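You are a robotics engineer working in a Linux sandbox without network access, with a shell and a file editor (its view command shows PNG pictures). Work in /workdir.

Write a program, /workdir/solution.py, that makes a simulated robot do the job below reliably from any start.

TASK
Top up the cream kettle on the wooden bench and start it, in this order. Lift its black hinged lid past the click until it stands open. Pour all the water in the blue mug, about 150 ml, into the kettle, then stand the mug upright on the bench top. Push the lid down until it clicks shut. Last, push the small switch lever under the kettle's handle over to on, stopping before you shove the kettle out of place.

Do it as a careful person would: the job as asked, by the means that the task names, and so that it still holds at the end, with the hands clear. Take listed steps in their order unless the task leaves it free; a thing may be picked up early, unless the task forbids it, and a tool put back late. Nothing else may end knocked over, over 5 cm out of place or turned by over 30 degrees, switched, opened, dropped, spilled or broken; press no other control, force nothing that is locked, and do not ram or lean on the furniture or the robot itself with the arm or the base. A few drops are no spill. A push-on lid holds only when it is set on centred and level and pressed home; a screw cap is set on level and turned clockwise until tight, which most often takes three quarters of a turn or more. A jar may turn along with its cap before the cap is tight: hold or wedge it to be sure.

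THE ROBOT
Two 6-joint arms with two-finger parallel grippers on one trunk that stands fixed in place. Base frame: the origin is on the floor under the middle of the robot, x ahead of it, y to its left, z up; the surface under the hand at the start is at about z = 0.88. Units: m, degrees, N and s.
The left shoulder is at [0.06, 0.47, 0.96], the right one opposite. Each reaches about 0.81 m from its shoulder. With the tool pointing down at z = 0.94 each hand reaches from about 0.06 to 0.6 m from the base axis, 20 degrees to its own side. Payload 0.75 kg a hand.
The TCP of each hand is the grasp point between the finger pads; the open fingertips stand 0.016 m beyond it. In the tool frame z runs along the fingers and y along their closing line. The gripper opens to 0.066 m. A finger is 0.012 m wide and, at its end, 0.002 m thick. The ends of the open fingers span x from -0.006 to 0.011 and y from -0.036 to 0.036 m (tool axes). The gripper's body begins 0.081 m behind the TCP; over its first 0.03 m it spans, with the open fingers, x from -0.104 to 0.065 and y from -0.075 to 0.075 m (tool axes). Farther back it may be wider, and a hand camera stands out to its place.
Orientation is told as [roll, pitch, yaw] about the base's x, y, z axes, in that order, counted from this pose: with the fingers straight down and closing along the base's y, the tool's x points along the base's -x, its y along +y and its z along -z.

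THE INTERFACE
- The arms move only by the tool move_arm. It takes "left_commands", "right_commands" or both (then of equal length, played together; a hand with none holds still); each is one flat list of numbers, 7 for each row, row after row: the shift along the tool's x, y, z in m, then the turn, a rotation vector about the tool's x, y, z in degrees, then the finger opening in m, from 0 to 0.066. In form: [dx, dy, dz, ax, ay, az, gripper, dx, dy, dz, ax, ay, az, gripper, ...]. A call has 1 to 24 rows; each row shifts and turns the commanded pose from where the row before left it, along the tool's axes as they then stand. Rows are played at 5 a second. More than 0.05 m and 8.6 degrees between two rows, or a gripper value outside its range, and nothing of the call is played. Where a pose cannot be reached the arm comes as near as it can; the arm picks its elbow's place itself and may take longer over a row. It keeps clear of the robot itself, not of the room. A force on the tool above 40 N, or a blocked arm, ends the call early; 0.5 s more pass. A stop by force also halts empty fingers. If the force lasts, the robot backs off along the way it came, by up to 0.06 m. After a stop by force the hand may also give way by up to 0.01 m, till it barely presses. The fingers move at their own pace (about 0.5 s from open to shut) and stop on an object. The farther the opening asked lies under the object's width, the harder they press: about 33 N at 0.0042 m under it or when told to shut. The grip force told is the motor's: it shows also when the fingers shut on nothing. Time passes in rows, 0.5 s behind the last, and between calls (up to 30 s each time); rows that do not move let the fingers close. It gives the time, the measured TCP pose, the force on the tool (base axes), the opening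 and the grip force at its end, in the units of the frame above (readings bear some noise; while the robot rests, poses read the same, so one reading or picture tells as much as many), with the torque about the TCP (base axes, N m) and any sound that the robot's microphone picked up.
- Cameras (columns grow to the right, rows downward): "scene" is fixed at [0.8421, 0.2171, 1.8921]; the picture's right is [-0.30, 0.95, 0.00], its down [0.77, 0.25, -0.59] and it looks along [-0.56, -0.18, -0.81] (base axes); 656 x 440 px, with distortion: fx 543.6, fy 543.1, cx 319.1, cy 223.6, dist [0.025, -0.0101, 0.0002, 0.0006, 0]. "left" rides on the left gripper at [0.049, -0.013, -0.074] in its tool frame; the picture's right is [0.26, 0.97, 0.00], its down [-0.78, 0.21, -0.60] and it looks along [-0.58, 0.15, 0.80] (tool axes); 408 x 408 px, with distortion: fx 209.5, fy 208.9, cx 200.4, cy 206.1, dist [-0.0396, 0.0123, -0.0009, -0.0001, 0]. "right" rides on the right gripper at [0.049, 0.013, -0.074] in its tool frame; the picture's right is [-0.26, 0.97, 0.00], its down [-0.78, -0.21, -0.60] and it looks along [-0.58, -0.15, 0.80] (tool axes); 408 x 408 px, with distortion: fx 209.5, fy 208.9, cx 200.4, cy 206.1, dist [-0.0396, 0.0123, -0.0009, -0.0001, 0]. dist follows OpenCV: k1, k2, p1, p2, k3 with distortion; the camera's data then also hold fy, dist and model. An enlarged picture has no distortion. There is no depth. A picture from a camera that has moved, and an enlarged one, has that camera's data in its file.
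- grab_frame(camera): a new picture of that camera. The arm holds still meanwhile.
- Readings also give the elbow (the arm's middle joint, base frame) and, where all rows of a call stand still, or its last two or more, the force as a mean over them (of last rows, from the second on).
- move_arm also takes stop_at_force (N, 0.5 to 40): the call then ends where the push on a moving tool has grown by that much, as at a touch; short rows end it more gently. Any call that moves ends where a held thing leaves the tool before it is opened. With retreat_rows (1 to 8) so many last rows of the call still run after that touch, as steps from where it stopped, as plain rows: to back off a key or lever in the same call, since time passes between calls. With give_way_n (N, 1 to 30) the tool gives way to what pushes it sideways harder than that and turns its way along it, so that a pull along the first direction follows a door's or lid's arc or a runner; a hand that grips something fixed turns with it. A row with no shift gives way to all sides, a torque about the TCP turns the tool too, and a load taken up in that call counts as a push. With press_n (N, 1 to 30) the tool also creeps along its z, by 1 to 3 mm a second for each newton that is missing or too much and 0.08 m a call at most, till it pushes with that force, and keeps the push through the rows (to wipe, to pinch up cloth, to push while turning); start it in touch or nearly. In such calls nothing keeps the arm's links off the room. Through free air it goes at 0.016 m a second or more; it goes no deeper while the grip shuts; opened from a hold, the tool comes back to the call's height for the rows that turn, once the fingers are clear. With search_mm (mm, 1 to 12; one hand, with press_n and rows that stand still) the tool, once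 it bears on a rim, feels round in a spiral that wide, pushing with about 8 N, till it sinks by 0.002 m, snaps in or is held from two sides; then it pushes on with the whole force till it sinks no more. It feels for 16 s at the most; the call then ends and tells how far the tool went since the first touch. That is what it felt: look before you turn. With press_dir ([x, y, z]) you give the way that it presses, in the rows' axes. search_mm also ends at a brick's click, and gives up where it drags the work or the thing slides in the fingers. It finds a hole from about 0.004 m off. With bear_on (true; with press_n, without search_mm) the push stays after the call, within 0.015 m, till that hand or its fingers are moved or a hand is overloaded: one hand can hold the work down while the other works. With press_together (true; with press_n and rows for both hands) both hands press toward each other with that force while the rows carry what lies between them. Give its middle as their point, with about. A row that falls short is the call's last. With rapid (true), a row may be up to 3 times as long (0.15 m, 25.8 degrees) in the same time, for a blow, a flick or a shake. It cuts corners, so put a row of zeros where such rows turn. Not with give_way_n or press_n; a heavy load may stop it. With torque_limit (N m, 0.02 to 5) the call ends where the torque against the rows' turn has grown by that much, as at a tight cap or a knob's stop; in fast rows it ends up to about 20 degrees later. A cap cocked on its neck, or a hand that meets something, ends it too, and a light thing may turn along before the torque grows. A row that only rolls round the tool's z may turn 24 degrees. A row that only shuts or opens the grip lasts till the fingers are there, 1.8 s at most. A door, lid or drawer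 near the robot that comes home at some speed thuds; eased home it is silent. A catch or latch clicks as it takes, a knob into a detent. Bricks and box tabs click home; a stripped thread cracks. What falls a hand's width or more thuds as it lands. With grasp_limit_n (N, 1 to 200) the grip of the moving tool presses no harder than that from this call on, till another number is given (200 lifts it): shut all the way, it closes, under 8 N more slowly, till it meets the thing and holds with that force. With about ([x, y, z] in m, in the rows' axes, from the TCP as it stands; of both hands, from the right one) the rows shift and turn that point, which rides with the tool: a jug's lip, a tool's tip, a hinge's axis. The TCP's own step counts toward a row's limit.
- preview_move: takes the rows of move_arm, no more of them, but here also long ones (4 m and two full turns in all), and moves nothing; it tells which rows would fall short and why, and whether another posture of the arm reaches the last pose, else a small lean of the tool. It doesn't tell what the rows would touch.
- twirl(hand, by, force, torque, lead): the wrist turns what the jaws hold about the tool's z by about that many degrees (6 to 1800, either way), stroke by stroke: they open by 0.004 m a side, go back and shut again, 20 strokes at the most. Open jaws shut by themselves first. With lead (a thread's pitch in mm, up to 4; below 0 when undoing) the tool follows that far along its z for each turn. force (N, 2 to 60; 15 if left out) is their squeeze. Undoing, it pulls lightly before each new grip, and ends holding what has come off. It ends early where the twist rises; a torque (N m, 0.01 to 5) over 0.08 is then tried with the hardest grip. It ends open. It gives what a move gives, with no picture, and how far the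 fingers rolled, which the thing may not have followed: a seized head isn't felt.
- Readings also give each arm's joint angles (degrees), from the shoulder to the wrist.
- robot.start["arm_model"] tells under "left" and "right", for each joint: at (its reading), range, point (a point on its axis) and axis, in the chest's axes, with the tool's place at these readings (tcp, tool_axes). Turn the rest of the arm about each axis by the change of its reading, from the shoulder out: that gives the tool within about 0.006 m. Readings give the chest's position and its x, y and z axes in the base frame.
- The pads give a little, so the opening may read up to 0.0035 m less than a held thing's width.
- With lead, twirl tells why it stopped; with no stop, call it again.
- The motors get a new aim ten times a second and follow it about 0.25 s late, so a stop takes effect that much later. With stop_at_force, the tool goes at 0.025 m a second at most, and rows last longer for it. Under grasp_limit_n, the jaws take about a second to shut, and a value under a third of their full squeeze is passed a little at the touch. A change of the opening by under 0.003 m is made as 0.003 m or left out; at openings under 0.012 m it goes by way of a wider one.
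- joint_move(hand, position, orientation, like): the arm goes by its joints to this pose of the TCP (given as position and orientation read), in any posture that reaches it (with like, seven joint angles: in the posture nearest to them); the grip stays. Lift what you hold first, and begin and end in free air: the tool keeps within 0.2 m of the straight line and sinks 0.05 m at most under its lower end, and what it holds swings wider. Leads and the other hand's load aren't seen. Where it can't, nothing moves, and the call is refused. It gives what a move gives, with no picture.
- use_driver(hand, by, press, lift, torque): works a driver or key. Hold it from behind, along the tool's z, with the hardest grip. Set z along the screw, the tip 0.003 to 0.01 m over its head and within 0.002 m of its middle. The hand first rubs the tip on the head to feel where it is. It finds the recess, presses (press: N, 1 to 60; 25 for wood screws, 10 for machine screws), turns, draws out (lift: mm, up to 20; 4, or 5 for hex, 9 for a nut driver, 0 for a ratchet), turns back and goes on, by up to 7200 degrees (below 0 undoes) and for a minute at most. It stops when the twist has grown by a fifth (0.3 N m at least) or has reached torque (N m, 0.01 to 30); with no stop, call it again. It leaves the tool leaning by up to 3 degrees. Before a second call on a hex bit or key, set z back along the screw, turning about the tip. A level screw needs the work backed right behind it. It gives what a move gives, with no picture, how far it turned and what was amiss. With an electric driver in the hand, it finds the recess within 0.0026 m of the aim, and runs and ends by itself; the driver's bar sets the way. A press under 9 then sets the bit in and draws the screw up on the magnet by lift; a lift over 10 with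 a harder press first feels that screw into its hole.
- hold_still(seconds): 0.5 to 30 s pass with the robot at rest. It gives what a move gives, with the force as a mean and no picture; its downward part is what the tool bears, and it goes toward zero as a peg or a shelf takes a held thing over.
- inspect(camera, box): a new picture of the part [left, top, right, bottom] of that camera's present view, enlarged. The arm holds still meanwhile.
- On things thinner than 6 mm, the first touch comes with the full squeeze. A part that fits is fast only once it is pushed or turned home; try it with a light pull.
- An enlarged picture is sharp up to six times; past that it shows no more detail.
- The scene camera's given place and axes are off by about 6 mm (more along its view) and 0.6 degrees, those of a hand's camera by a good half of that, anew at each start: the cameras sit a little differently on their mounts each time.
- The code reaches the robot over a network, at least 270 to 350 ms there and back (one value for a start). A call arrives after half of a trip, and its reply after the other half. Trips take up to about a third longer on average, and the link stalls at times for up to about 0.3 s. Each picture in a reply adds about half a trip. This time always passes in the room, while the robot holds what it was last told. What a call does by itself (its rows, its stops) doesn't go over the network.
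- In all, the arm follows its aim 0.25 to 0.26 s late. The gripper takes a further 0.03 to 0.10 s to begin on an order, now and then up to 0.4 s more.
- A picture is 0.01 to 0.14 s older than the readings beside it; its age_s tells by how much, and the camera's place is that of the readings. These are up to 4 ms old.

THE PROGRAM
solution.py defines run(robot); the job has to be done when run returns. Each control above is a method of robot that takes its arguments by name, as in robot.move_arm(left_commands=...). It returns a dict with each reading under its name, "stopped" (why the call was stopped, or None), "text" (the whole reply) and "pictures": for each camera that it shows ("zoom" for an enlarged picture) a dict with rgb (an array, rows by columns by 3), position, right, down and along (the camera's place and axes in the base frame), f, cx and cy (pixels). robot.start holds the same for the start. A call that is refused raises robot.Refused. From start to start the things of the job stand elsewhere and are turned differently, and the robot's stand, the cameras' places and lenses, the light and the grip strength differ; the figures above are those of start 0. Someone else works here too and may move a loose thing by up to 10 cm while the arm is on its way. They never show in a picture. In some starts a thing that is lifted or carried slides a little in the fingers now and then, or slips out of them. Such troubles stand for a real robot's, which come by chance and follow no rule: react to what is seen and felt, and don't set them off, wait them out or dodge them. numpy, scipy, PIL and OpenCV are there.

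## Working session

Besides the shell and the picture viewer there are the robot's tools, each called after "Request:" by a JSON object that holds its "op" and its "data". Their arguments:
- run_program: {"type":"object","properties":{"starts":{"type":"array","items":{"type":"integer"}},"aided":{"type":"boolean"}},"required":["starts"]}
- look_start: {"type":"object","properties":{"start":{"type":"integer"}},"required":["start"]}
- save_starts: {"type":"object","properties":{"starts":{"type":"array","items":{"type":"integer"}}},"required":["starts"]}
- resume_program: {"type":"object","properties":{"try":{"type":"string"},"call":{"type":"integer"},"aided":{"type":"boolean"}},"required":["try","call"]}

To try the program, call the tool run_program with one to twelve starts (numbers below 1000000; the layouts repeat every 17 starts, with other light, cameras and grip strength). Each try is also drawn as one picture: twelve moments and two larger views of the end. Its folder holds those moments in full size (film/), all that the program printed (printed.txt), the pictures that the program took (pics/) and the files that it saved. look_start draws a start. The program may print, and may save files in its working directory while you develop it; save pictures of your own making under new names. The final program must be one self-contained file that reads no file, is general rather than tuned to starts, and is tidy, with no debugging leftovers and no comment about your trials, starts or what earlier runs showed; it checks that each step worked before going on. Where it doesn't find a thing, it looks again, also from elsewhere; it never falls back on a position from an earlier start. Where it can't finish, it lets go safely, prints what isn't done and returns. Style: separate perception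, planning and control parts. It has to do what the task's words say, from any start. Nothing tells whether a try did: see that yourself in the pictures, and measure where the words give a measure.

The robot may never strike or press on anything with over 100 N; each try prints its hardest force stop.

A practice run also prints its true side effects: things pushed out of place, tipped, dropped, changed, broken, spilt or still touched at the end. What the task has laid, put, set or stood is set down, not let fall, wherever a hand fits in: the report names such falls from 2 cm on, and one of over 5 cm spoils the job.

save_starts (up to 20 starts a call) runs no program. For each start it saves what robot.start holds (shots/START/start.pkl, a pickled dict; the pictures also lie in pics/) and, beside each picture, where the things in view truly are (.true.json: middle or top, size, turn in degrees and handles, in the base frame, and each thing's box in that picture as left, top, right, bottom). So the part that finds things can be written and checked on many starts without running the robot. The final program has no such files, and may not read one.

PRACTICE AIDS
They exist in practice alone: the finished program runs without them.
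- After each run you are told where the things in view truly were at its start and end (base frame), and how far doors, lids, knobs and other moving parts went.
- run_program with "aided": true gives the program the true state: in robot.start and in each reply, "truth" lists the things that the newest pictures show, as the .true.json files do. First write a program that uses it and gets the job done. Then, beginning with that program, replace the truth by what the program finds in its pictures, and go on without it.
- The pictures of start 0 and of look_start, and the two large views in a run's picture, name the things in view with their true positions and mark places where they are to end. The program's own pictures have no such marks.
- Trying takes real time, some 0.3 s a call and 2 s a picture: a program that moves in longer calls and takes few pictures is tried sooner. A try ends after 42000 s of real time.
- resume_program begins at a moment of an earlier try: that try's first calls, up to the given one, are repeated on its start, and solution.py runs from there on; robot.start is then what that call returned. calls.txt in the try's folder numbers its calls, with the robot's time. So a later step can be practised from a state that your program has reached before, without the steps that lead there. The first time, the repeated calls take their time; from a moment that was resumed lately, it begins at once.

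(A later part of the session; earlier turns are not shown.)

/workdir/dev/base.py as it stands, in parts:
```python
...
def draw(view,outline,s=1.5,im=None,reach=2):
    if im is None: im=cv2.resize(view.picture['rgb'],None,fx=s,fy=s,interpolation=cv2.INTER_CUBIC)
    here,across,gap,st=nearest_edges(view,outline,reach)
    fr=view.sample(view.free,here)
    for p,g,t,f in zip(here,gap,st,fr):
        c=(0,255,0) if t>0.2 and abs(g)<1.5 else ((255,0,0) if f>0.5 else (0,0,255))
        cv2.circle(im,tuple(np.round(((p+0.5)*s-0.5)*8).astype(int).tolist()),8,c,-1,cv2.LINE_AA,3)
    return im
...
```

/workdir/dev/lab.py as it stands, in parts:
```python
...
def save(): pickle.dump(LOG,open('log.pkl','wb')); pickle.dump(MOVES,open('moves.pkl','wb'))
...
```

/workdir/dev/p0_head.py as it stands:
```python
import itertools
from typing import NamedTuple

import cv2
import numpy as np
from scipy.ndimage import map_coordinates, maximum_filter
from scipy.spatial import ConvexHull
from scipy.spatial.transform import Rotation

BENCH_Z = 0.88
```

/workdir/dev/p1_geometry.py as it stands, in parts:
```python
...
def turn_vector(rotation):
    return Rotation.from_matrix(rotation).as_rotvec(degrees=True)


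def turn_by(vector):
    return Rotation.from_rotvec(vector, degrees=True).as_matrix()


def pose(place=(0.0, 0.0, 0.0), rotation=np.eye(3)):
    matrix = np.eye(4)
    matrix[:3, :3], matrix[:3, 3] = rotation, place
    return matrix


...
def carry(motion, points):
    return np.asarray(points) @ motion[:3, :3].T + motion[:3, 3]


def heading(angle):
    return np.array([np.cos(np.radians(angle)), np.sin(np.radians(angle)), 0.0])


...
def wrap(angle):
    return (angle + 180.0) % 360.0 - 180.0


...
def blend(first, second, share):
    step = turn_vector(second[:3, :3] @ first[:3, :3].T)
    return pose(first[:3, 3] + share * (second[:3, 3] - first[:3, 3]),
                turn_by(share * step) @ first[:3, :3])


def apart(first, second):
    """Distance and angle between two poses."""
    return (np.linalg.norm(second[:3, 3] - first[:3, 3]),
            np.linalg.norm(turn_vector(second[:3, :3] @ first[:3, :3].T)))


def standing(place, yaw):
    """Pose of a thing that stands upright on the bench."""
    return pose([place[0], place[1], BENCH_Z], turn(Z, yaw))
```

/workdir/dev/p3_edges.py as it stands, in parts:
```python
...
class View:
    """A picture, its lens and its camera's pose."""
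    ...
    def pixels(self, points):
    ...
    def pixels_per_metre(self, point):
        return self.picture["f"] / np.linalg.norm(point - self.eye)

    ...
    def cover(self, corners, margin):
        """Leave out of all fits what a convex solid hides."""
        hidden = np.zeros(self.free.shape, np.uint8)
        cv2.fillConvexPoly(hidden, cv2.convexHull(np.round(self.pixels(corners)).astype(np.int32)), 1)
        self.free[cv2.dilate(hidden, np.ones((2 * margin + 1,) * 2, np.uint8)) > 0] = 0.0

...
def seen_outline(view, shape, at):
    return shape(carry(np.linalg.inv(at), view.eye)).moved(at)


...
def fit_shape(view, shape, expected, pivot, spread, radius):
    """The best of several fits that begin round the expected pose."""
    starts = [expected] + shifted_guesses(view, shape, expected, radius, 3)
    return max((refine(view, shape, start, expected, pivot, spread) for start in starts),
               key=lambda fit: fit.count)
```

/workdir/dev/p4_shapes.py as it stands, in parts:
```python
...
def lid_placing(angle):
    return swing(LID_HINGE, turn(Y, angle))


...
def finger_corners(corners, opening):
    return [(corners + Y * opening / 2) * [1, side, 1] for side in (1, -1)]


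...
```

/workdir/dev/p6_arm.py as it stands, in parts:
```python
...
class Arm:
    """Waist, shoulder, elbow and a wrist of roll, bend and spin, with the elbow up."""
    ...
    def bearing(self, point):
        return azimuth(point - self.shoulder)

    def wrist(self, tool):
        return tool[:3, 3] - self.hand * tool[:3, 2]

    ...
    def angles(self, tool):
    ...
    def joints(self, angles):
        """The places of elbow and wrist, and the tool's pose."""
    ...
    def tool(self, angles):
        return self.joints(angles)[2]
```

```bash
cd /workdir; cat dev/lab.py dev/base.py dev/mont.py; cat solution.py
```

```text
"""experiment harness"""
from base import *
for f in ['p4_shapes','p6_arm']: exec(open(f'/workdir/dev/{f}.py').read())
from functools import partial
LOG=[]; MOVES=[]
inv=np.linalg.inv
def truth(r): return {t['name']:t for t in r['truth']}
def save(): pickle.dump(LOG,open('log.pkl','wb')); pickle.dump(MOVES,open('moves.pkl','wb'))
def true_kettle(T): 
    k=T['kettle']; return standing(np.array(k['centre'])-0.031*heading(k['yaw']),k['yaw'])
def true_mug(T): 
    k=T['mug']; return standing(np.array(k['centre'])-0.019*heading(k['yaw']),k['yaw'])
class Hand:
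    def __init__(s,robot,side):
        s.robot=robot; s.side=side; s.g=0.066; s.last=robot.start
        s.cmd=read_pose(robot.start,side); s.dp=np.zeros(3); s.dR=np.eye(3); s.bias=np.zeros(6)
        v=View(robot.start['pictures'][side]); s.mount=inv(s.cmd)@v.camera
        f=fit_shape(v,fingers_outline,s.cmd,v.eye,[.3,.3,.3,.003,.003,.003],15)
        s.true_mount=inv(f.pose)@v.camera; print(side,'mount',f.support,s.true_mount[:3,3])
    @property
    def read(s): return read_pose(s.last,s.side)
    def to_true(s,T): return pose(T[:3,3]+s.dp,s.dR@T[:3,:3])
    def to_read(s,T): return pose(T[:3,3]-s.dp,s.dR.T@T[:3,:3])
    @property
    def now(s): return s.to_true(s.read)
    def play(s,poses,tag='',**kw):
        rows=[]
        for T in poses:
            d=inv(s.cmd)@T; rows.append([*d[:3,3],*turn_vector(d[:3,:3]),s.g]); s.cmd=T
        for i in range(0,len(rows),24):
            r=s.robot.move_arm(**{s.side+'_commands':[float(x) for row in rows[i:i+24] for x in row]},**kw)
            if r['stopped']: break
        s.last=r; m=s.read
        extra=[l for l in r['text'].split('\n') if not l.startswith(('left_','right_','chest','clock','right joints','left joints'))]
        MOVES.append(dict(side=s.side,poses=poses,read=m,q=r[s.side+'_joint angles'],F=r[s.side+'_ft_force'],tq=r[s.side+'_wrist_torque'],stopped=r['stopped'],tag=tag))
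        if tag or extra or r['stopped']: print(tag,r['clock'],'at',np.round(s.now[:3,3],3),'lag',np.round((m-s.cmd)[:3,3]*1000,1),'F',np.round(r[s.side+'_ft_force']).astype(int),'q',np.round(r[s.side+'_joint angles']).astype(int)[[0,1,3,4,5,6]],'g',r[s.side+'_grip_width'],r[s.side+'_grip_force'],r['stopped'] or '',*extra)
        if r['stopped']: s.cmd=m; s.bias[:]=0
        return r
    def go(s,T,step=0.03,deg=7,tag='',learn=0,**kw):
        R=s.to_read(T); C=pose(R[:3,3]+s.bias[:3],turn_by(s.bias[3:])@R[:3,:3])
        d,a=apart(s.cmd,C); n=int(max(1,np.ceil(d/step),np.ceil(a/deg)))
        r=s.play([blend(s.cmd,C,t) for t in np.arange(1,n+1)/n],tag,**kw)
        m=s.read; s.err=np.r_[R[:3,3]-m[:3,3],turn_vector(R[:3,:3]@m[:3,:3].T)]
        s.bias=s.bias+learn*s.err
        return r
    def reach(s,T,tol=0.0015,tag='',**kw):
        E=[]
        for i in range(6):
            r=s.go(T,learn=0.8,**kw); E.append(round(np.linalg.norm(s.err[:3])*1000,1))
            if np.linalg.norm(s.err[:3])<tol or r['stopped']: break
        print('reach',tag,np.array(E),'bias',s.bias[:3]*1000,'q',np.round(r[s.side+'_joint angles']).astype(int)[[0,1,3,4,5,6]]); return r
    def grip(s,g,**kw):
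        s.g=g; return s.play([s.cmd]*2,'grip',**kw)
    def view(s,tag='',box=None):
        r=s.robot.inspect(camera=s.side,box=box) if box else s.robot.grab_frame(camera=s.side)
        pic=r['pictures']['zoom' if box else s.side]; s.truth=truth(r) if 'truth' in r else {}
        v=View(pic); rd=v.camera@inv(s.mount); T=s.to_true(rd); v.camera=T@s.true_mount; g=s.last[s.side+'_grip_width']
        for f in finger_corners(np.r_[FINGER,FINGER_ROOT],g): v.cover(carry(T,f),int(3*pic['f']/209))
        v.tool=T; v.read=rd
        LOG.append(dict(tag=tag,side=s.side,pic=pic,camera=v.camera,tool=T,read=rd,g=g,truth=s.truth,q=s.last[s.side+'_joint angles']))
        return v
    def sight(s,shape,at,tag='',spread=(4,4,4,.015,.015,.015),radius=45):
        v=s.view(tag); f=fit_shape(v,shape,at,v.tool[:3,3],spread,radius)
        T=at@inv(f.pose)@v.tool; s.dp=T[:3,3]-v.read[:3,3]; s.dR=T[:3,:3]@v.read[:3,:3].T
        print('sight',tag,round(f.support,2),f.count,'dp',s.dp*1000,'dR',turn_vector(s.dR))
        LOG[-1].update(drawn=draw(v,seen_outline(v,shape,f.pose)),fit=f.pose,at=at); return v
def scene(robot,P,rad,tag=''):
    v=View(robot.start['pictures']['scene']); c=v.pixels(P); h=rad*v.pixels_per_metre(P)
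    r=robot.inspect(camera='scene',box=[int(max(0,c[0]-h)),int(max(0,c[1]-h)),int(min(656,c[0]+h)),int(min(440,c[1]+h))])
    LOG.append(dict(tag=tag,side='scene',pic=r['pictures']['zoom'],truth=truth(r))); return truth(r)
import pickle,json,sys,os,time
for f in ['p0_head','p1_geometry','p3_edges']: exec(open(f'/workdir/dev/{f}.py').read())
from mont import montage
np.set_printoptions(suppress=True,precision=4,linewidth=160)
def draw(view,outline,s=1.5,im=None,reach=2):
    if im is None: im=cv2.resize(view.picture['rgb'],None,fx=s,fy=s,interpolation=cv2.INTER_CUBIC)
    here,across,gap,st=nearest_edges(view,outline,reach)
    fr=view.sample(view.free,here)
    for p,g,t,f in zip(here,gap,st,fr):
        c=(0,255,0) if t>0.2 and abs(g)<1.5 else ((255,0,0) if f>0.5 else (0,0,255))
        cv2.circle(im,tuple(np.round(((p+0.5)*s-0.5)*8).astype(int).tolist()),8,c,-1,cv2.LINE_AA,3)
    return im
def ray(view,uv):
    p=view.picture; K=np.array([[p['f'],0,p['cx']],[0,p.get('fy',p['f']),p['cy']],[0,0,1]])
    xy=cv2.undistortPoints(np.array(uv,float).reshape(-1,1,2),K,np.array(p.get('dist',np.zeros(5)))).reshape(-1,2)
    return np.c_[xy,np.ones(len(xy))]@view.camera[:3,:3].T
def rectify(view,frame,xr,yr,res):
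    """picture resampled on the x-y plane of frame"""
    xs=np.arange(xr[0],xr[1],res); ys=np.arange(yr[1],yr[0],-res)
    P=np.stack([*np.meshgrid(xs,ys),np.zeros((len(ys),len(xs)))],-1)
    uv=view.pixels(carry(frame,P)).astype(np.float32)
    im=cv2.remap(view.picture['rgb'],uv[...,0],uv[...,1],cv2.INTER_CUBIC)
    im=(255*(im/255.)**0.6).astype(np.uint8)
    for x in np.arange(np.ceil(xr[0]*100),xr[1]*100):
        c=int(round((x/100-xr[0])/res)); im[::4,c:c+1]=(0,255,255); cv2.putText(im,str(int(x)),(c+2,12),0,0.4,(255,0,0),1)
    for y in np.arange(np.ceil(yr[0]*100),yr[1]*100):
        r=int(round((yr[1]-y/100)/res)); im[r:r+1,::4]=(0,255,255); cv2.putText(im,str(int(y)),(2,r-2),0,0.4,(255,0,0),1)
    return im
def read_pose(r,side): return pose(r[side+'_position'],Rotation.from_euler('xyz',r[side+'_orientation'],degrees=True).as_matrix()@TOOL_DOWN)
import sys,pickle,cv2,numpy as np
def montage(ims,out,cols=4,size=408,gamma=0.75,labels=None):
    T=[]
    for i,im in enumerate(ims):
        s=size/max(im.shape[:2]); im=cv2.resize(im,None,fx=s,fy=s,interpolation=cv2.INTER_AREA if s<1 else cv2.INTER_CUBIC)
        im=(255*(im/255.)**gamma).astype(np.uint8)
        im=np.ascontiguousarray(np.pad(im,((0,size-im.shape[0]),(0,size-im.shape[1]),(0,0))))
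        if labels: cv2.putText(im,str(labels[i]),(5,16),0,0.5,(255,255,0),1)
        T.append(im)
    while len(T)%cols: T.append(np.zeros_like(T[0]))
    cv2.imwrite(out,np.vstack([np.hstack(T[i:i+cols]) for i in range(0,len(T),cols)])[:,:,::-1])
if __name__=='__main__':
    L=pickle.load(open(sys.argv[1]+'/log.pkl','rb'))
    idx=eval(sys.argv[2]) if len(sys.argv)>2 else range(len(L))
    montage([L[i].get('drawn',L[i]['pic']['rgb']) for i in idx],'/workdir/tmp/a.png',cols=int(sys.argv[3]) if len(sys.argv)>3 else 4,size=int(sys.argv[4]) if len(sys.argv)>4 else 408,labels=[f"{i} {L[i]['tag']}" for i in idx])
import sys; sys.path.insert(0,'/workdir/dev')
from lab import *
def run(robot):
    rng=np.random.default_rng(1)
    for side,sg in (('right',1),('left',-1)):
        h=Hand(robot,side); a=Arm(robot.start,side)
        h.go(pose([0.27,-0.3*sg,1.2],aim(30*sg,70)))
        for k in range(7):
            while True:
                b=sg*rng.uniform(62,80); r=rng.uniform(0.33,0.66); p=a.shoulder*[1,1,0]+r*heading(b)+Z*rng.uniform(1.0,1.2)
                T=pose(p,aim(b+rng.uniform(-30,30),rng.uniform(25,70),rng.uniform(-30,30)))
                if a.stretch(T)<0.95 and p[0]<0.27 and a.angles(T)[4]>25: break
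            h.go(T); q=a.angles(T)
            for j in range(7):
                q2=q+rng.choice([-1,1],6)*rng.uniform(0.1,3.5,6)
                h.go(a.tool(q2),step=0.01)
                if j==3: h.play([h.cmd]*5)
        h.go(pose([0.27,-0.3*sg,1.2],aim(30*sg,70))); h.go(pose([0.25,-0.45*sg,1.2],aim(10*sg,80)))
    save()
```

```bash
cd /workdir; cat > dev/fric.py <<'E'
from lab import *
st=pickle.load(open('/workdir/shots/7/start.pkl','rb'))
for run in ['007_start7','007_start13']:
    M=pickle.load(open(f'/workdir/runs/{run}/moves.pkl','rb'))
    st=pickle.load(open(f'/workdir/shots/{run.split("start")[1]}/start.pkl','rb'))
    for side in ('right','left'):
        a=Arm(st,side); rows=[]; prev=None
        for m in M:
            if m['side']!=side: continue
            qc=a.angles(m['poses'][-1]); qr=a.angles(m['read'])
            q7=np.array(m['q'])[[0,1,3,4,5,6]]
            if prev is not None:
                el,wr,T=a.joints(qc)
                rows.append(np.r_[qc,qr-qc,qc-prev[0],qr-prev[1],np.hypot(*(el-a.shoulder)[:2])*np.sign(qc[1]),np.hypot(*(wr-a.shoulder)[:2]),np.hypot(*(T[:3,3]-a.shoulder)[:2])])
            prev=(qc,qr)
        R=np.array(rows); np.save(f'/workdir/tmp/fr_{run}_{side}.npy',R)
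        if run.endswith('7') and side=='right':
            np.set_printoptions(precision=2)
            for r in R[:18]: print(r[6:12],r[12:18],r[18:24])
import matplotlib; matplotlib.use('Agg'); import matplotlib.pyplot as plt
fig,ax=plt.subplots(4,6,figsize=(18,10))
for i,(run,side) in enumerate([(r,s) for r in ['007_start7','007_start13'] for s in ('right','left')]):
    R=np.load(f'/workdir/tmp/fr_{run}_{side}.npy')
    for j in range(6):
        ax[i,j].scatter(np.clip(R[:,18+j],-6,6),wrap(R[:,6+j]),c=R[:,25],s=14); ax[i,j].grid()
plt.tight_layout(); plt.savefig('/workdir/tmp/a.png',dpi=80)
E
cd dev; python3 fric.py
```

```text
[-0.03  0.01  0.7  -1.31 -0.17  0.65] [ 21.3   56.53 -25.91  41.96 -49.62 -67.38] [ 21.23  56.48 -25.47  40.88 -50.44 -67.05]
[ 0.12  0.19  0.61 -0.47 -0.19 -0.12] [-0.19  2.66 -1.93 -1.22  2.78  1.13] [-0.04  2.84 -2.02 -0.39  2.77  0.36]
[ 0.17  2.61 -0.31 -0.99  0.63  0.37] [-0.6  -3.65  4.58  0.17 -4.53 -4.57] [-0.55 -1.24  3.67 -0.34 -3.71 -4.08]
[-0.11  0.95  0.68 -0.73 -0.08 -0.21] [ 1.83  1.64 -6.05  2.91  1.26  5.65] [ 1.56 -0.02 -5.06  3.17  0.55  5.07]
[ 0.11  0.23  0.13 -0.35 -0.36 -0.43] [-1.28  1.25  1.74 -1.54  2.77  0.78] [-1.06  0.52  1.18 -1.17  2.49  0.56]
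[ 0.1   0.34  0.15 -0.5  -0.17 -0.34] [0. 0. 0. 0. 0. 0.] [-0.02  0.11  0.01 -0.15  0.19  0.09]
[ 0.07  0.52 -0.55 -0.87  0.47  0.19] [-1.6  -0.06  4.32 -0.91 -5.17 -0.58] [-1.62  0.12  3.63 -1.29 -4.52 -0.04]
[-0.23  1.96  0.05 -0.69 -0.35  0.05] [ 2.58 -1.46  0.35 -2.43  5.97 -0.72] [ 2.29 -0.02  0.94 -2.24  5.15 -0.86]
[-0.14  2.58  0.61 -1.12  0.27  0.06] [ 1.8  -3.32 -1.95  2.2  -0.81  1.13] [ 1.88 -2.7  -1.38  1.77 -0.19  1.15]
[ 0.06  1.4  -0.07 -0.2  -0.4  -0.64] [  0.41 -49.03  51.11  -3.06   1.82   8.36] [  0.61 -50.21  50.42  -2.15   1.16   7.65]
[-0.06  1.43  0.62 -0.89  0.53 -0.07] [ 2.91 -3.11 -2.35  0.93 -2.71  0.82] [ 2.79 -3.08 -1.65  0.24 -1.79  1.39]
[ 0.37 -0.29  0.05 -0.64 -0.4   0.15] [-2.25  4.49  1.17 -3.39  3.42  0.63] [-1.82  2.77  0.6  -3.14  2.49  0.85]
[ 0.51  1.21 -0.06 -1.16 -0.48  0.75] [-0.2  -3.63  2.57 -0.12  1.62 -3.01] [-0.06 -2.13  2.47 -0.63  1.55 -2.41]
[-0.05 -0.35  0.78 -1.2   0.32  0.01] [ 0.8   4.2  -2.16  6.05 -3.25  2.54] [ 0.25  2.64 -1.33  6.01 -2.46  1.8 ]
[-0.02 -0.28  0.65 -1.03  0.37 -0.01] [0. 0. 0. 0. 0. 0.] [ 0.02  0.07 -0.13  0.18  0.05 -0.02]
[ 0.36  1.36 -0.38 -0.73  0.09  0.23] [-3.73 -2.49  2.15 -5.02  3.29  0.68] [-3.35 -0.84  1.12 -4.72  3.01  0.91]
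[ 0.18 -0.03  0.43 -1.47  0.44  0.54] [ 1.13  2.16 -2.73  2.   -1.57 -0.59] [ 0.95  0.78 -1.92  1.26 -1.21 -0.27]
[ 0.4   1.22 -0.09 -0.63 -0.33 -0.19] [-2.06 -4.36  4.14 -3.15  1.34  2.16] [-1.84 -3.11  3.62 -2.31  0.57  1.43]Traceback (most recent call last):
  File "/workdir/dev/fric.py", line 20, in <module>
    import matplotlib; matplotlib.use('Agg'); import matplotlib.pyplot as plt
    ^^^^^^^^^^^^^^^^^
ModuleNotFoundError: No module named 'matplotlib'
```

```bash
cd /workdir/dev; cat > fric2.py <<'E'
from base import *
np.set_printoptions(precision=2)
for run in ['007_start7','007_start13']:
  for side in ('right','left'):
    R=np.load(f'/workdir/tmp/fr_{run}_{side}.npy'); print(run,side)
    for j in range(6):
        ok=(np.abs(R[:,18+j])>0.4)&(np.abs(wrap(R[:,6+j]))<8)
        A=np.c_[np.sign(R[:,18+j]),np.ones(len(R))]
        if j==1: A=np.c_[A,R[:,25]-0.35,np.sign(R[:,18+j])*(R[:,25]-0.35)]
        if j==2: A=np.c_[A,R[:,26]-R[:,24]-0.4]
        y=wrap(R[:,6+j]); c=np.linalg.lstsq(A[ok],y[ok],rcond=None)[0]
        print('  j',j,c,'res',np.std((y-A@c)[ok]).round(2),'raw',np.std(y[ok]).round(2),ok.sum())
R=np.load(f'/workdir/tmp/fr_007_start7_right.npy')
o=np.argsort(R[:,25])
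for r in R[o]:
    print('%.2f %.2f'%(r[25],r[26]),'dcmd %.1f dq %.1f e %.2f'%(r[13],r[19],r[7]),'| el dcmd %.1f dq %.1f e %.2f'%(r[14],r[20],r[8]))
E
python3 fric2.py
```

```text
007_start7 right
  j 0 [-0.19  0.12] res 0.11 raw 0.22 45
  j 1 [-0.96  0.85  3.67 -2.21] res 0.18 raw 0.99 41
  j 2 [-0.41  0.37 -2.08] res 0.19 raw 0.45 50
  j 3 [-0.23 -0.74] res 0.32 raw 0.39 54
  j 4 [-0.28  0.11] res 0.28 raw 0.4 55
  j 5 [-0.16  0.14] res 0.25 raw 0.29 53
007_start7 left
  j 0 [-0.15 -0.3 ] res 0.21 raw 0.26 48
  j 1 [-1.05  0.84  4.59 -2.71] res 0.33 raw 0.97 44
  j 2 [-0.47  0.24 -1.58] res 0.24 raw 0.51 48
  j 3 [-0.13  0.91] res 0.33 raw 0.36 51
  j 4 [-0.19 -0.08] res 0.28 raw 0.34 54
  j 5 [-0.18 -0.15] res 0.31 raw 0.36 49
007_start13 right
  j 0 [-0.16  0.18] res 0.25 raw 0.29 50
  j 1 [-0.92  0.82  4.45 -2.07] res 0.24 raw 0.97 42
  j 2 [-0.46  0.26  0.46] res 0.31 raw 0.55 50
  j 3 [-0.17 -0.72] res 0.39 raw 0.42 52
  j 4 [-0.21  0.16] res 0.25 raw 0.33 55
  j 5 [-0.17  0.17] res 0.31 raw 0.36 53
007_start13 left
  j 0 [-0.18 -0.28] res 0.25 raw 0.31 51
  j 1 [-1.03  0.84  4.67 -2.37] res 0.34 raw 0.96 44
  j 2 [-0.38  0.27 -1.3 ] res 0.38 raw 0.53 45
  j 3 [-0.16  0.8 ] res 0.35 raw 0.38 50
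  j 4 [-0.23 -0.19] res 0.38 raw 0.44 52
  j 5 [-0.22 -0.23] res 0.46 raw 0.51 52
0.16 0.19 dcmd -7.1 dq -6.4 e 0.71 | el dcmd 2.8 dq 1.7 e -0.07
0.20 0.27 dcmd -19.6 dq -19.3 e 0.06 | el dcmd -20.5 dq -19.3 e 1.07
0.24 0.38 dcmd -3.1 dq -3.1 e 1.43 | el dcmd -2.3 dq -1.7 e 0.62
0.24 0.36 dcmd -4.4 dq -3.1 e 1.22 | el dcmd 4.1 dq 3.6 e -0.09
0.24 0.36 dcmd -3.6 dq -2.1 e 1.21 | el dcmd 2.6 dq 2.5 e -0.06
0.25 0.37 dcmd -2.5 dq -0.8 e 1.36 | el dcmd 2.1 dq 1.1 e -0.38
0.25 0.38 dcmd -49.0 dq -50.2 e 1.40 | el dcmd 51.1 dq 50.4 e -0.07
0.26 0.38 dcmd 4.5 dq 2.8 e -0.29 | el dcmd 1.2 dq 0.6 e 0.05
0.26 0.39 dcmd 2.2 dq 0.8 e -0.03 | el dcmd -2.7 dq -1.9 e 0.43
0.26 0.39 dcmd 0.0 dq 0.1 e -0.28 | el dcmd 0.0 dq -0.1 e 0.65
0.26 0.39 dcmd 4.2 dq 2.6 e -0.35 | el dcmd -2.2 dq -1.3 e 0.78
0.31 0.48 dcmd -6.6 dq -4.9 e 1.64 | el dcmd -2.6 dq -2.1 e 0.72
0.31 0.48 dcmd 0.2 dq -0.2 e 1.26 | el dcmd -0.5 dq -0.5 e 0.68
0.32 0.46 dcmd -1.0 dq -1.1 e 1.68 | el dcmd 1.5 dq 1.5 e -0.16
0.33 0.48 dcmd -8.3 dq -8.6 e 1.73 | el dcmd 6.9 dq 6.8 e -0.14
0.33 0.47 dcmd 4.3 dq 2.8 e -0.20 | el dcmd 5.9 dq 5.2 e -0.08
0.33 0.48 dcmd 2.5 dq 0.6 e -0.17 | el dcmd -1.0 dq -0.2 e 0.62
0.34 0.48 dcmd 1.6 dq 1.6 e -0.17 | el dcmd -1.4 dq -1.3 e 0.75
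0.34 0.48 dcmd 0.0 dq 0.0 e -0.05 | el dcmd 0.0 dq 0.1 e 0.19
0.34 0.48 dcmd 0.2 dq 0.3 e -0.09 | el dcmd 0.7 dq 0.1 e 0.12
0.36 0.49 dcmd 0.0 dq -0.0 e 1.97 | el dcmd 0.0 dq 0.0 e 0.07
0.36 0.49 dcmd -3.5 dq -1.5 e 1.99 | el dcmd 0.6 dq 0.6 e 0.05
0.36 0.50 dcmd -3.5 dq -1.7 e 1.98 | el dcmd -3.9 dq -2.9 e 0.78
0.36 0.51 dcmd 0.7 dq -0.1 e 1.26 | el dcmd -1.9 dq -1.3 e 0.61
0.36 0.50 dcmd -1.5 dq -1.4 e 1.93 | el dcmd 3.7 dq 2.6 e -0.06
0.37 0.50 dcmd -22.5 dq -20.7 e 1.85 | el dcmd 23.9 dq 24.3 e 0.18
0.37 0.49 dcmd -2.0 dq -0.4 e 2.06 | el dcmd 1.5 dq 1.3 e -0.06
0.37 0.51 dcmd -1.7 dq -1.3 e 1.80 | el dcmd -5.3 dq -4.2 e 1.01
0.37 0.49 dcmd 2.0 dq 0.0 e -0.01 | el dcmd -0.9 dq -0.1 e 0.74
0.37 0.49 dcmd 0.0 dq 0.0 e 0.01 | el dcmd 0.0 dq -0.1 e 0.67
0.37 0.50 dcmd 0.3 dq -0.2 e 1.46 | el dcmd 2.9 dq 2.9 e -0.06
0.37 0.51 dcmd 3.0 dq 1.0 e 0.04 | el dcmd 2.9 dq 2.3 e 0.12
0.37 0.51 dcmd 1.8 dq 0.2 e 0.19 | el dcmd 0.6 dq 0.2 e -0.22
0.37 0.50 dcmd -11.8 dq -12.0 e 1.97 | el dcmd 11.6 dq 11.7 e -0.08
0.38 0.51 dcmd -0.4 dq 0.2 e 0.67 | el dcmd -1.7 dq -1.0 e 0.67
0.38 0.50 dcmd -0.5 dq 0.0 e 0.50 | el dcmd 0.9 dq 0.8 e 0.13
0.38 0.51 dcmd 4.2 dq 3.0 e 0.06 | el dcmd 2.9 dq 2.3 e -0.04
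0.38 0.49 dcmd 2.6 dq 2.6 e -0.03 | el dcmd 0.6 dq 0.1 e 0.23
0.43 0.53 dcmd -1.2 dq -0.9 e 2.23 | el dcmd 4.8 dq 3.4 e -0.22
0.44 0.51 dcmd 0.3 dq 0.4 e -0.12 | el dcmd 3.4 dq 2.5 e 0.19
0.44 0.54 dcmd -0.6 dq -0.2 e 2.11 | el dcmd 0.4 dq 0.4 e 0.09
0.44 0.54 dcmd -0.2 dq -0.4 e 1.93 | el dcmd -2.5 dq -1.4 e 1.17
0.44 0.53 dcmd 13.4 dq 12.6 e -0.20 | el dcmd -10.7 dq -10.3 e 1.08
0.44 0.55 dcmd 0.0 dq -0.1 e 1.67 | el dcmd 0.0 dq 0.2 e 0.18
0.44 0.55 dcmd -1.1 dq -0.0 e 1.73 | el dcmd 1.2 dq 0.4 e -0.02
0.45 0.54 dcmd -0.6 dq 0.1 e 0.60 | el dcmd -0.0 dq -0.2 e 0.74
0.45 0.54 dcmd 1.6 dq 1.7 e -0.10 | el dcmd -5.4 dq -4.7 e 0.88
0.45 0.58 dcmd -4.7 dq -2.5 e 2.33 | el dcmd -3.3 dq -2.7 e 0.66
0.46 0.58 dcmd 0.0 dq 0.0 e 1.54 | el dcmd 0.0 dq -0.0 e -0.38
0.46 0.58 dcmd 0.7 dq -0.1 e 1.51 | el dcmd 2.2 dq 1.2 e -0.36
0.46 0.59 dcmd -3.7 dq -1.6 e 2.42 | el dcmd 0.2 dq 0.0 e 0.00
0.46 0.59 dcmd 43.4 dq 42.2 e -0.03 | el dcmd -46.9 dq -45.9 e 0.97
0.47 0.59 dcmd 0.5 dq 0.7 e 0.17 | el dcmd -2.6 dq -3.1 e 0.47
0.47 0.58 dcmd 1.9 dq 1.9 e 0.10 | el dcmd 4.5 dq 4.0 e 0.05
0.48 0.61 dcmd 3.6 dq 1.2 e 0.00 | el dcmd 1.1 dq 0.9 e -0.18
0.48 0.61 dcmd 4.4 dq 3.2 e 0.28 | el dcmd -3.1 dq -2.5 e 0.19
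0.50 0.63 dcmd -3.3 dq -2.7 e 2.58 | el dcmd -1.9 dq -1.4 e 0.61
0.51 0.64 dcmd -3.7 dq -1.2 e 2.61 | el dcmd 4.6 dq 3.7 e -0.31
0.51 0.63 dcmd -1.5 dq -0.0 e 1.96 | el dcmd 0.3 dq 0.9 e 0.05
0.51 0.64 dcmd 56.5 dq 56.5 e 0.01 | el dcmd -25.9 dq -25.5 e 0.70
0.51 0.65 dcmd 1.6 dq -0.0 e 0.95 | el dcmd -6.0 dq -5.1 e 0.68
0.51 0.64 dcmd -0.1 dq 0.1 e 0.52 | el dcmd 4.3 dq 3.6 e -0.55
0.52 0.64 dcmd 1.3 dq 0.5 e 0.23 | el dcmd 1.7 dq 1.2 e 0.13
0.52 0.64 dcmd 0.0 dq 0.1 e 0.34 | el dcmd 0.0 dq 0.0 e 0.15
0.52 0.64 dcmd 2.7 dq 2.8 e 0.19 | el dcmd -1.9 dq -2.0 e 0.61
```

```bash
cd /workdir; python3 -c "
import pickle
for r in ['004_start0','005_start8','006_start0']:
    L=pickle.load(open(f'runs/{r}/log.pkl','rb')); print(r,[(i,l['tag'],l['side']) for i,l in enumerate(L)])
"; python3 dev/mont.py runs/006_start0 "range(8)" 4 408
```

```text
004_start0 [(0, 'scene kettle', 'scene'), (1, 'scene switch', 'scene'), (2, 'scene mug', 'scene'), (3, 'a', 'right'), (4, 'a', 'right'), (5, 'side', 'right'), (6, 'side', 'right'), (7, 'side2', 'right'), (8, 'side2', 'right'), (9, 'front', 'right'), (10, 'front', 'right'), (11, 'front2', 'right'), (12, 'mugtop', 'right'), (13, 'mugside', 'right'), (14, 'mugside', 'right'), (15, 'back', 'left'), (16, 'back', 'left'), (17, 'switch', 'left'), (18, 'switch2', 'left'), (19, 'switch2', 'left')]
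005_start8 [(0, 'g0.066', 'right'), (1, 'z0.066', 'right'), (2, 'g0.04', 'right'), (3, 'g0.02', 'right'), (4, 'g0.0', 'right'), (5, 'z0.0', 'right'), (6, 'other', 'left'), (7, 'other', 'left'), (8, 'other', 'left'), (9, 'other', 'left'), (10, 'other', 'left'), (11, 'scene', 'scene'), (12, 'other', 'left'), (13, 'other', 'left')]
006_start0 [(0, 'far', 'right'), (1, 'mid', 'right'), (2, 'near', 'right'), (3, 'on', 'right'), (4, 'gripped', 'right'), (5, '6', 'scene'), (6, '12', 'scene'), (7, '20', 'scene'), (8, '30', 'scene'), (9, 'released', 'scene'), (10, 'later', 'scene')]
```

View /workdir/tmp/a.png

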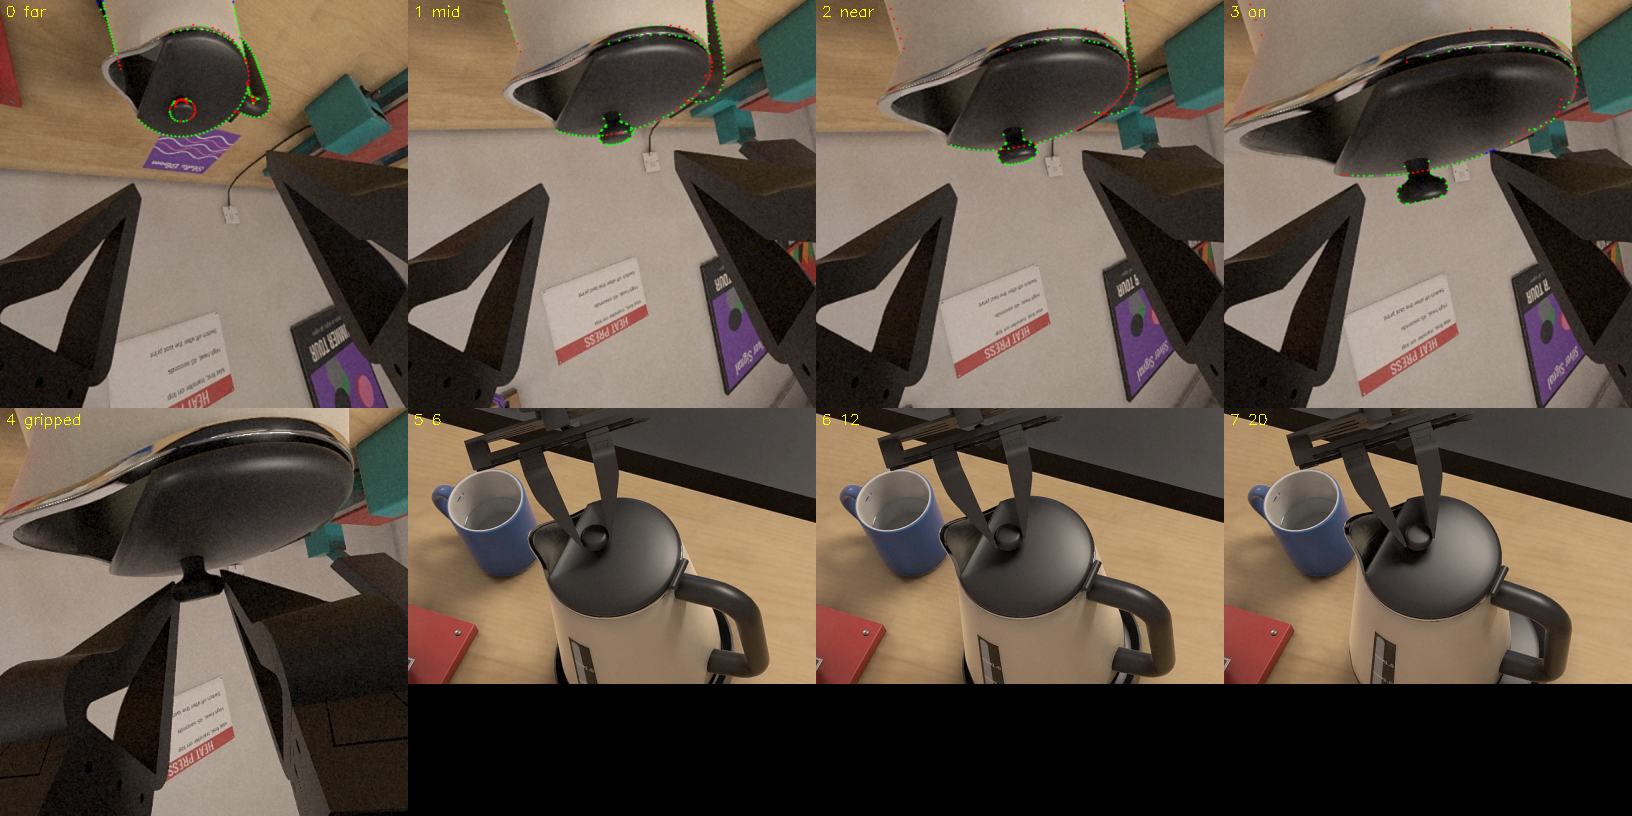

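```bash
cd /workdir/dev; cat > fric3.py <<'E'
from lab import *
np.set_printoptions(precision=2)
st=pickle.load(open('/workdir/shots/7/start.pkl','rb'))
print(st['arm_model']['right']['range'],st['arm_model']['right']['at'])
print(st['arm_model']['left']['range'])
for run in ['007_start7','007_start13']:
    M=pickle.load(open(f'/workdir/runs/{run}/moves.pkl','rb'))
    st=pickle.load(open(f'/workdir/shots/{run.split("start")[1]}/start.pkl','rb'))
    for side in ('right','left'):
        a=Arm(st,side); E=[];Tq=[];Rr=[]
        for m in M:
            if m['side']!=side: continue
            qc=a.angles(m['poses'][-1]); qr=a.angles(m['read']); T0=a.tool(qr)
            J=np.array([np.r_[(a.tool(qr+0.01*e)-T0)[:3,3]/np.radians(0.01),turn_vector(a.tool(qr+0.01*e)[:3,:3]@T0[:3,:3].T)/0.01] for e in np.eye(6)])
            Tq.append(J@np.r_[m['F'],m['tq']]); E.append(wrap(qr-qc)); Rr.append(np.hypot(*(a.wrist(T0)-a.shoulder)[:2]))
        E=np.array(E);Tq=np.array(Tq);Rr=np.array(Rr)
        out=[]
        for j in range(6):
            A=np.c_[E[:,j],np.ones(len(E))]
            if j==1: A=np.c_[A,Rr-0.35]
            c=np.linalg.lstsq(A,Tq[:,j],rcond=None)[0]; out.append(f'{c} r{np.std(Tq[:,j]-A@c):.2f}/{np.std(Tq[:,j]):.2f}')
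        print(run,side,*out)
E
python3 fric3.py
```

```text
[[-175.0, 175.0], [-104.0, 70.0], [0.0, 0.0], [2.0, 178.0], [-175.0, 175.0], [-105.0, 126.0], [-175.0, 175.0]] [-0.03, -19.25, 0.0, 90.7, 0.13, 108.86, -0.11]
[[-175.0, 175.0], [-104.0, 70.0], [0.0, 0.0], [2.0, 178.0], [-175.0, 175.0], [-105.0, 126.0], [-175.0, 175.0]]
007_start7 right [ 0.87 -0.03] r0.84/0.86 [ 0.92 -0.38 -2.15] r1.53/1.74 [ 6.96 -2.04] r1.75/3.41 [0.25 0.14] r0.42/0.43 [ 0.14 -0.21] r2.10/2.10 [-0.06  0.01] r0.07/0.07
007_start7 left [0.48 0.03] r0.84/0.85 [ 1.21 -0.06 -2.14] r1.69/2.03 [ 6.53 -1.16] r1.73/3.54 [-0.01  0.06] r0.40/0.40 [-0.37  0.21] r2.03/2.03 [0.04 0.01] r0.07/0.07
007_start13 right [-0.2   0.06] r0.89/0.89 [ 0.89 -0.21 -3.8 ] r1.94/2.10 [ 6.15 -1.26] r2.21/4.00 [0.27 0.18] r0.45/0.47 [-0.17 -0.08] r2.34/2.34 [-0.01  0.01] r0.06/0.06
007_start13 left [ 0.18 -0.08] r0.72/0.72 [ 1.16 -0.11 -1.51] r1.48/1.85 [ 4.05 -0.61] r2.11/2.94 [0.03 0.03] r0.34/0.34 [-0.04  0.18] r1.77/1.77 [0.02 0.01] r0.06/0.06
```

```bash
cd /workdir/dev; cat >> p6_arm.py <<'E'

    def forearm(self, angles):
        """The forearm's pose at the wrist, from the first three joints."""
        _, wrist, straight = self.joints([*angles, 0.0, 0.0, 0.0])
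        return pose(wrist, straight[:3, :3])

    def trail(self, angles, way):
        """How far weight and friction leave the first three joints off their command."""
        out = np.hypot(*(self.forearm(angles)[:2, 3] - self.shoulder[:2])) - 0.35
        return np.array([0.0, 0.84 + 4.4 * out, 0.3]) - way * [0.15, 0.92 + 2.1 * out, 0.38]
E
cat > p7_hand.py <<'E'
# ---------------------------------------------------------------------------
# Control: one arm with its gripper and camera.
# ---------------------------------------------------------------------------

WIDE = 0.066


class Trouble(Exception):
    """A step has not worked."""


def stepped(poses, length, angle):
    """A path through these poses in short steps, without the first pose."""
    path = []
    for start, end in zip(poses, poses[1:]):
        distance, turned = apart(start, end)
        count = int(max(1, np.ceil(distance / length), np.ceil(turned / angle)))
        path += [blend(start, end, share) for share in np.arange(1, count + 1) / count]
    return path


class Hand:
    """Takes and gives true poses, which differ from the read ones by what its camera last showed."""

    def __init__(self, robot, side):
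        self.robot, self.side = robot, side
        self.arm = Arm(robot.start, side)
        self.reading = robot.start
        self.command = self.read
        self.opening = WIDE
        self.offset, self.twist = np.zeros(3), np.eye(3)
        self.way, self.trim, self.wrist_trim = np.zeros(3), np.zeros(3), np.eye(3)
        view = View(robot.start["pictures"][side])
        self.read_mount = inv(self.read) @ view.camera
        fingers = fit_shape(view, fingers_outline, self.read, view.eye, [0.3] * 3 + [0.003] * 3, 15)
        self.mount = inv(fingers.pose) @ view.camera if fingers.support > 0.6 else self.read_mount

    @property
    def read(self):
        angles = Rotation.from_euler("xyz", self.reading[self.side + "_orientation"], degrees=True)
        return pose(self.reading[self.side + "_position"], angles.as_matrix() @ TOOL_DOWN)

    @property
    def tool(self):
        return self.as_true(self.read)

    @property
    def width(self):
        return self.reading[self.side + "_grip_width"]

    def as_true(self, read):
        return pose(read[:3, 3] + self.offset, self.twist @ read[:3, :3])

    def as_read(self, tool):
        return pose(tool[:3, 3] - self.offset, self.twist.T @ tool[:3, :3])

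    def play(self, commands, **options):
        """Send commanded poses as rows; gives why they were stopped, or None."""
        path = stepped([self.command, *commands], 0.045, 8.0)
        for first in range(0, len(path), 24):
            rows = []
            for command in path[first:first + 24]:
                step = inv(self.command) @ command
                rows += [*step[:3, 3], *turn_vector(step[:3, :3]), self.opening]
                self.command = command
            self.reading = self.robot.move_arm(**{self.side + "_commands": [float(v) for v in rows]}, **options)
            if self.reading["stopped"]:
                self.command = self.read
                return self.reading["stopped"]
        return None

    def led(self, path):
        """Commands that lead the soft joints by as much as they will trail along a path of read poses."""
        commands, before = [], self.arm.angles(self.read)[:3]
        for read in path:
            angles = self.arm.angles(read)[:3]
            moving = np.abs(angles - before) > 0.04
            self.way, before = np.where(moving, np.sign(angles - before), self.way), np.where(moving, angles, before)
            ahead = self.arm.forearm(angles - self.arm.trail(angles, self.way) + self.trim)
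            commands.append(ahead @ pose(rotation=self.wrist_trim) @ inv(self.arm.forearm(angles)) @ read)
        return commands

    def move(self, *tools, step=0.025, angle=6.0, **options):
        return self.play(self.led(stepped([self.read, *map(self.as_read, tools)], step, angle)), **options)

    def learn(self, tool, gain=0.7):
        """Trim the lead by how far the arm, in free air, has come to rest off a pose."""
        wanted, reached = self.as_read(tool), self.read
        angles = [self.arm.angles(read)[:3] for read in (wanted, reached)]
        wrists = [(inv(self.arm.forearm(a)) @ read)[:3, :3] for a, read in zip(angles, (wanted, reached))]
        self.trim = np.clip(self.trim + gain * (angles[0] - angles[1]), -3.0, 3.0)
        wrist_trim = turn_vector(self.wrist_trim) + gain * turn_vector(wrists[0] @ wrists[1].T)
        self.wrist_trim = turn_by(np.clip(wrist_trim, -4.0, 4.0))

    def settle(self, tool, tolerance=0.002, **options):
        """Move through free air until the hand rests at a pose; gives how far off it is."""
        for _ in range(5):
            if self.move(tool, **options):
                raise Trouble(f"the {self.side} arm met something on its way")
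            self.learn(tool)
            if apart(self.tool, tool)[0] < tolerance:
                break
        return apart(self.tool, tool)[0]

    def grip(self, opening, **options):
        self.opening = opening
        return self.play([self.command] * 2, **options)

    def look(self):
        """A picture with the camera at its true pose, and the fingers left out."""
        view = View(self.robot.grab_frame(camera=self.side)["pictures"][self.side])
        view.read = view.camera @ inv(self.read_mount)
        view.tool = self.as_true(view.read)
        view.camera = view.tool @ self.mount
        for finger in finger_corners(np.r_[FINGER, FINGER_ROOT], self.width):
            view.cover(carry(view.tool, finger), 3)
        return view

    def correct(self, view, seen, known):
        """Take a thing that a view shows at one pose to be truly at another."""
        tool = known @ inv(seen) @ view.tool
        self.offset, self.twist = tool[:3, 3] - view.read[:3, 3], tool[:3, :3] @ view.read[:3, :3].T
E
sed -i 's/^import numpy as np$/import numpy as np\nfrom numpy.linalg import inv/' p0_head.py
cat > lab2.py <<'E'
"""experiment harness on the real Hand"""
from base import *
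for f in ['p4_shapes','p6_arm','p7_hand']: exec(open(f'/workdir/dev/{f}.py').read())
from functools import partial
LOG=[]; MOVES=[]
def truth(r): return {t['name']:t for t in r.get('truth',[])}
def save(): pickle.dump(LOG,open('log.pkl','wb')); pickle.dump(MOVES,open('moves.pkl','wb'))
def true_kettle(T): 
    k=T['kettle']; return standing(np.array(k['centre'])-0.031*heading(k['yaw']),k['yaw'])
def true_mug(T): 
    k=T['mug']; return standing(np.array(k['centre'])-0.019*heading(k['yaw']),k['yaw'])
PAD=np.array([0.004,0,0.008])
def placed(point,R,local=PAD): return pose(point-R@local,R)
def extra(r): return [l for l in r['text'].split('\n') if not l.startswith(('left_','right_','chest','clock','right joints','left joints'))]
class LabHand(Hand):
    def play(s,commands,**o):
        r=super().play(commands,**o); e=extra(s.reading)
        MOVES.append(dict(side=s.side,cmd=s.command,read=s.read,reading={k:v for k,v in s.reading.items() if k not in('pictures','truth')}))
        if e or r: print('   !',s.side,s.reading['clock'],r or '',*e)
        return r
    def say(s,tag,target=None,frame=np.eye(4)):
        r=s.reading; T=s.tool
        print(tag,s.side[0],r['clock'],'pad',np.round(carry(inv(frame)@T,PAD)*1000,1),'' if target is None else f'err {np.round(inv(frame)[:3,:3]@(T-target)[:3,3]*1000,1)} {apart(T,target)[1]:.1f}','F',np.round(r[s.side+'_ft_force']).astype(int),'q',np.round(r[s.side+'_joint angles']).astype(int)[[0,1,3,4,5,6]],'g',r[s.side+'_grip_width'],r[s.side+'_grip_force'])
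    def view(s,tag=''):
        v=s.look(); LOG.append(dict(tag=tag,side=s.side,pic=v.picture,camera=v.camera,tool=v.tool,read=v.read,g=s.width,q=s.reading[s.side+'_joint angles'])); return v
    def sight(s,shape,at,tag='',spread=(4,4,4,.015,.015,.015),radius=45,use=True):
        v=s.view(tag); f=fit_shape(v,shape,at,v.tool[:3,3],spread,radius)
        if use: s.correct(v,f.pose,at)
        print('sight',tag,round(f.support,2),f.count,'dp',np.round(s.offset*1000,1),'dR',np.round(turn_vector(s.twist),1))
        LOG[-1].update(drawn=draw(v,seen_outline(v,shape,f.pose)),fit=f.pose,at=at); return v
SC=[]
def scene(robot,P,rad,tag=''):
    if not SC: SC.append(View(robot.start['pictures']['scene'] if 'scene' in robot.start.get('pictures',{}) else robot.grab_frame(camera='scene')['pictures']['scene']))
    v=SC[0]; c=v.pixels(P); h=rad*v.pixels_per_metre(P)
    r=robot.inspect(camera='scene',box=[int(max(0,c[0]-h)),int(max(0,c[1]-h)),int(min(656,c[0]+h)),int(min(440,c[1]+h))])
    LOG.append(dict(tag=tag,side='scene',pic=r['pictures']['zoom'],truth=truth(r))); return truth(r)
E
python3 - <<'E'
import json
for t in json.load(open('/workdir/shots/0/pics/000_scene.true.json')) if True else []:
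    print(t)
E
ls /workdir/shots/0 /workdir/shots/0/pics
```

```text
time_s
things
/workdir/shots/0:
pics
start.pkl

/workdir/shots/0/pics:
000_left.json
000_left.png
000_left.true.json
000_right.json
000_right.png
000_right.true.json
000_scene.json
000_scene.png
000_scene.true.json
```

```bash
cd /workdir; python3 - <<'E'
import json
for t in json.load(open('/workdir/shots/0/pics/000_scene.true.json'))['things']: print(t)
E
cat > solution.py <<'E'
import sys; sys.path.insert(0,'/workdir/dev')
from lab2 import *
def run(robot):
    try: go(robot)
    finally: save()
def state(robot,K,tag):
    T=scene(robot,carry(K,[0,0,0.2]),0.16,tag); k=T['kettle']; print('  truth',tag,{a:b for a,b in k.items() if a not in('name','box','size')})
def go(robot):
    T=truth(robot.start); K=true_kettle(T)
    R=LabHand(robot,'right'); L=LabHand(robot,'left')
    spot=carry(K,[-0.058,0.010,0.212]); b=R.arm.bearing(spot); A=aim(b,25)
    for back,up in ((0.10,0.07),(0.05,0.03),(0.015,0.012)):
        G=placed(spot-back*heading(b)+up*Z,A,[0.009,0,0.016]); R.settle(G); R.say('R',G,K); R.sight(kettle_outline,K,'r')
    R.grip(0.0)
    G=placed(spot+0.008*Z,A,[0.009,0,0.016]); R.settle(G); R.say('R',G,K); R.sight(kettle_outline,K,'r')
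    for d in (0.002,-0.004,-0.010,-0.016,-0.022):
        G=placed(spot+d*Z,A,[0.009,0,0.016]); R.move(G); R.say(f'down {d}',G,K)
    R.sight(kettle_outline,K,'pressed',use=False); state(robot,K,'pressed')
    knob=carry(K,KNOB); b=L.arm.bearing(knob); A=aim(b,25)
    for back,up in ((0.10,0.07),(0.05,0.025),(0.02,0.008)):
        G=placed(knob-back*heading(b)+up*Z,A); L.settle(G); L.say('L',G,K); L.sight(kettle_outline,K,'l')
    L.opening=0.04
    G=placed(knob,A); L.settle(G); L.say('L',G,K); L.sight(kettle_outline,K,'l')
    L.settle(G); L.grip(0.0); L.say('grip',G,K); state(robot,K,'gripped')
    for a in (5,10,15,20,25,30):
        M=K@lid_placing(a)@inv(K); P=placed(carry(M,knob),A); L.move(P); L.say(f'lift {a}',P,K); R.reading=L.reading; R.say('   r',None,K); state(robot,K,f'lift {a}')
    L.grip(0.04); state(robot,K,'released')
    robot.hold_still(seconds=2); state(robot,K,'later')
E
```

```text
{'name': 'kettle lid', 'centre': [0.449, -0.105, 1.095], 'handles': [[0.45, -0.121, 1.118]], 'moves': 'turns', 'axis': [-1.0, 0.0, 0.0], 'pivot': [0.45, -0.046, 1.095], 'now': -0.0, 'shut_open': [0.0, 82.0], 'box': [169, 243, 243, 303]}
{'name': 'mug', 'centre': [0.369, -0.327, 0.927], 'size': [0.116, 0.078, 0.095], 'yaw': -95.0, 'tilt': 0, 'foot_top_z': [0.88, 0.975], 'handles': [[0.364, -0.38, 0.935]], 'box': [111, 228, 166, 283]}
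{'name': 'kettle', 'centre': [0.45, -0.077, 0.994], 'size': [0.219, 0.156, 0.196], 'yaw': 90.0, 'tilt': 0, 'foot_top_z': [0.896, 1.092], 'handles': [[0.45, 0.017, 1.009]], 'box': [160, 249, 284, 361]}
{'name': 'merchandise bench', 'top': [0.615, -0.4, 0.88], 'size': [2.76, 0.72], 'yaw': -90.0}
{'name': 'kettle switch', 'centre': [0.547, -0.053, 0.918], 'handles': [[0.551, -0.05, 0.922]], 'moves': 'turns', 'axis': [-0.5, 0.87, 0.0], 'pivot': [0.513, -0.072, 0.918], 'now': -0.0, 'shut_open': [0.0, 14.0], 'box': [218, 354, 234, 382]}
{'name': 'heat press heat knob', 'centre': [0.4, 0.427, 0.932], 'handles': [[0.398, 0.427, 0.932]], 'moves': 'turns', 'axis': [1.0, 0.0, 0.0], 'pivot': [0.41, 0.427, 0.932], 'now': 0.0, 'shut_open': [0.0, 270.0]}
{'name': 'badge press ram', 'centre': [0.565, -0.35, 1.027], 'moves': 'slides', 'axis': [0.0, 0.0, -1.0], 'now': -0.0, 'shut_open': [0.0, 0.078], 'box': [27, 280, 80, 334]}
{'name': 'heat press lid', 'centre': [0.579, 0.65, 1.217], 'handles': [[0.427, 0.65, 1.434]], 'moves': 'turns', 'axis': [0.0, 1.0, 0.0], 'pivot': [0.75, 0.65, 1.025], 'now': 55.0, 'shut_open': [-1.0, 55.0], 'box': [577, 300, 658, 453]}
{'name': 'badge press lever', 'centre': [0.621, -0.35, 1.255], 'handles': [[0.6, -0.35, 1.3]], 'moves': 'turns', 'axis': [0.0, -1.0, 0.0], 'pivot': [0.69, -0.35, 1.105], 'now': -0.0, 'shut_open': [0.0, 60.0], 'box': [-19, 235, -1, 363]}
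{'name': 'badge blank', 'centre': [0.35, -0.688, 0.882], 'size': [0.058, 0.058, 0.005], 'yaw': -90.0, 'tilt': 0, 'foot_top_z': [0.88, 0.885], 'box': [-9, 207, 18, 229]}
{'name': 'badge blank', 'centre': [0.44, -0.688, 0.882], 'size': [0.058, 0.058, 0.005], 'yaw': -90.0, 'tilt': 0, 'foot_top_z': [0.88, 0.885]}
```

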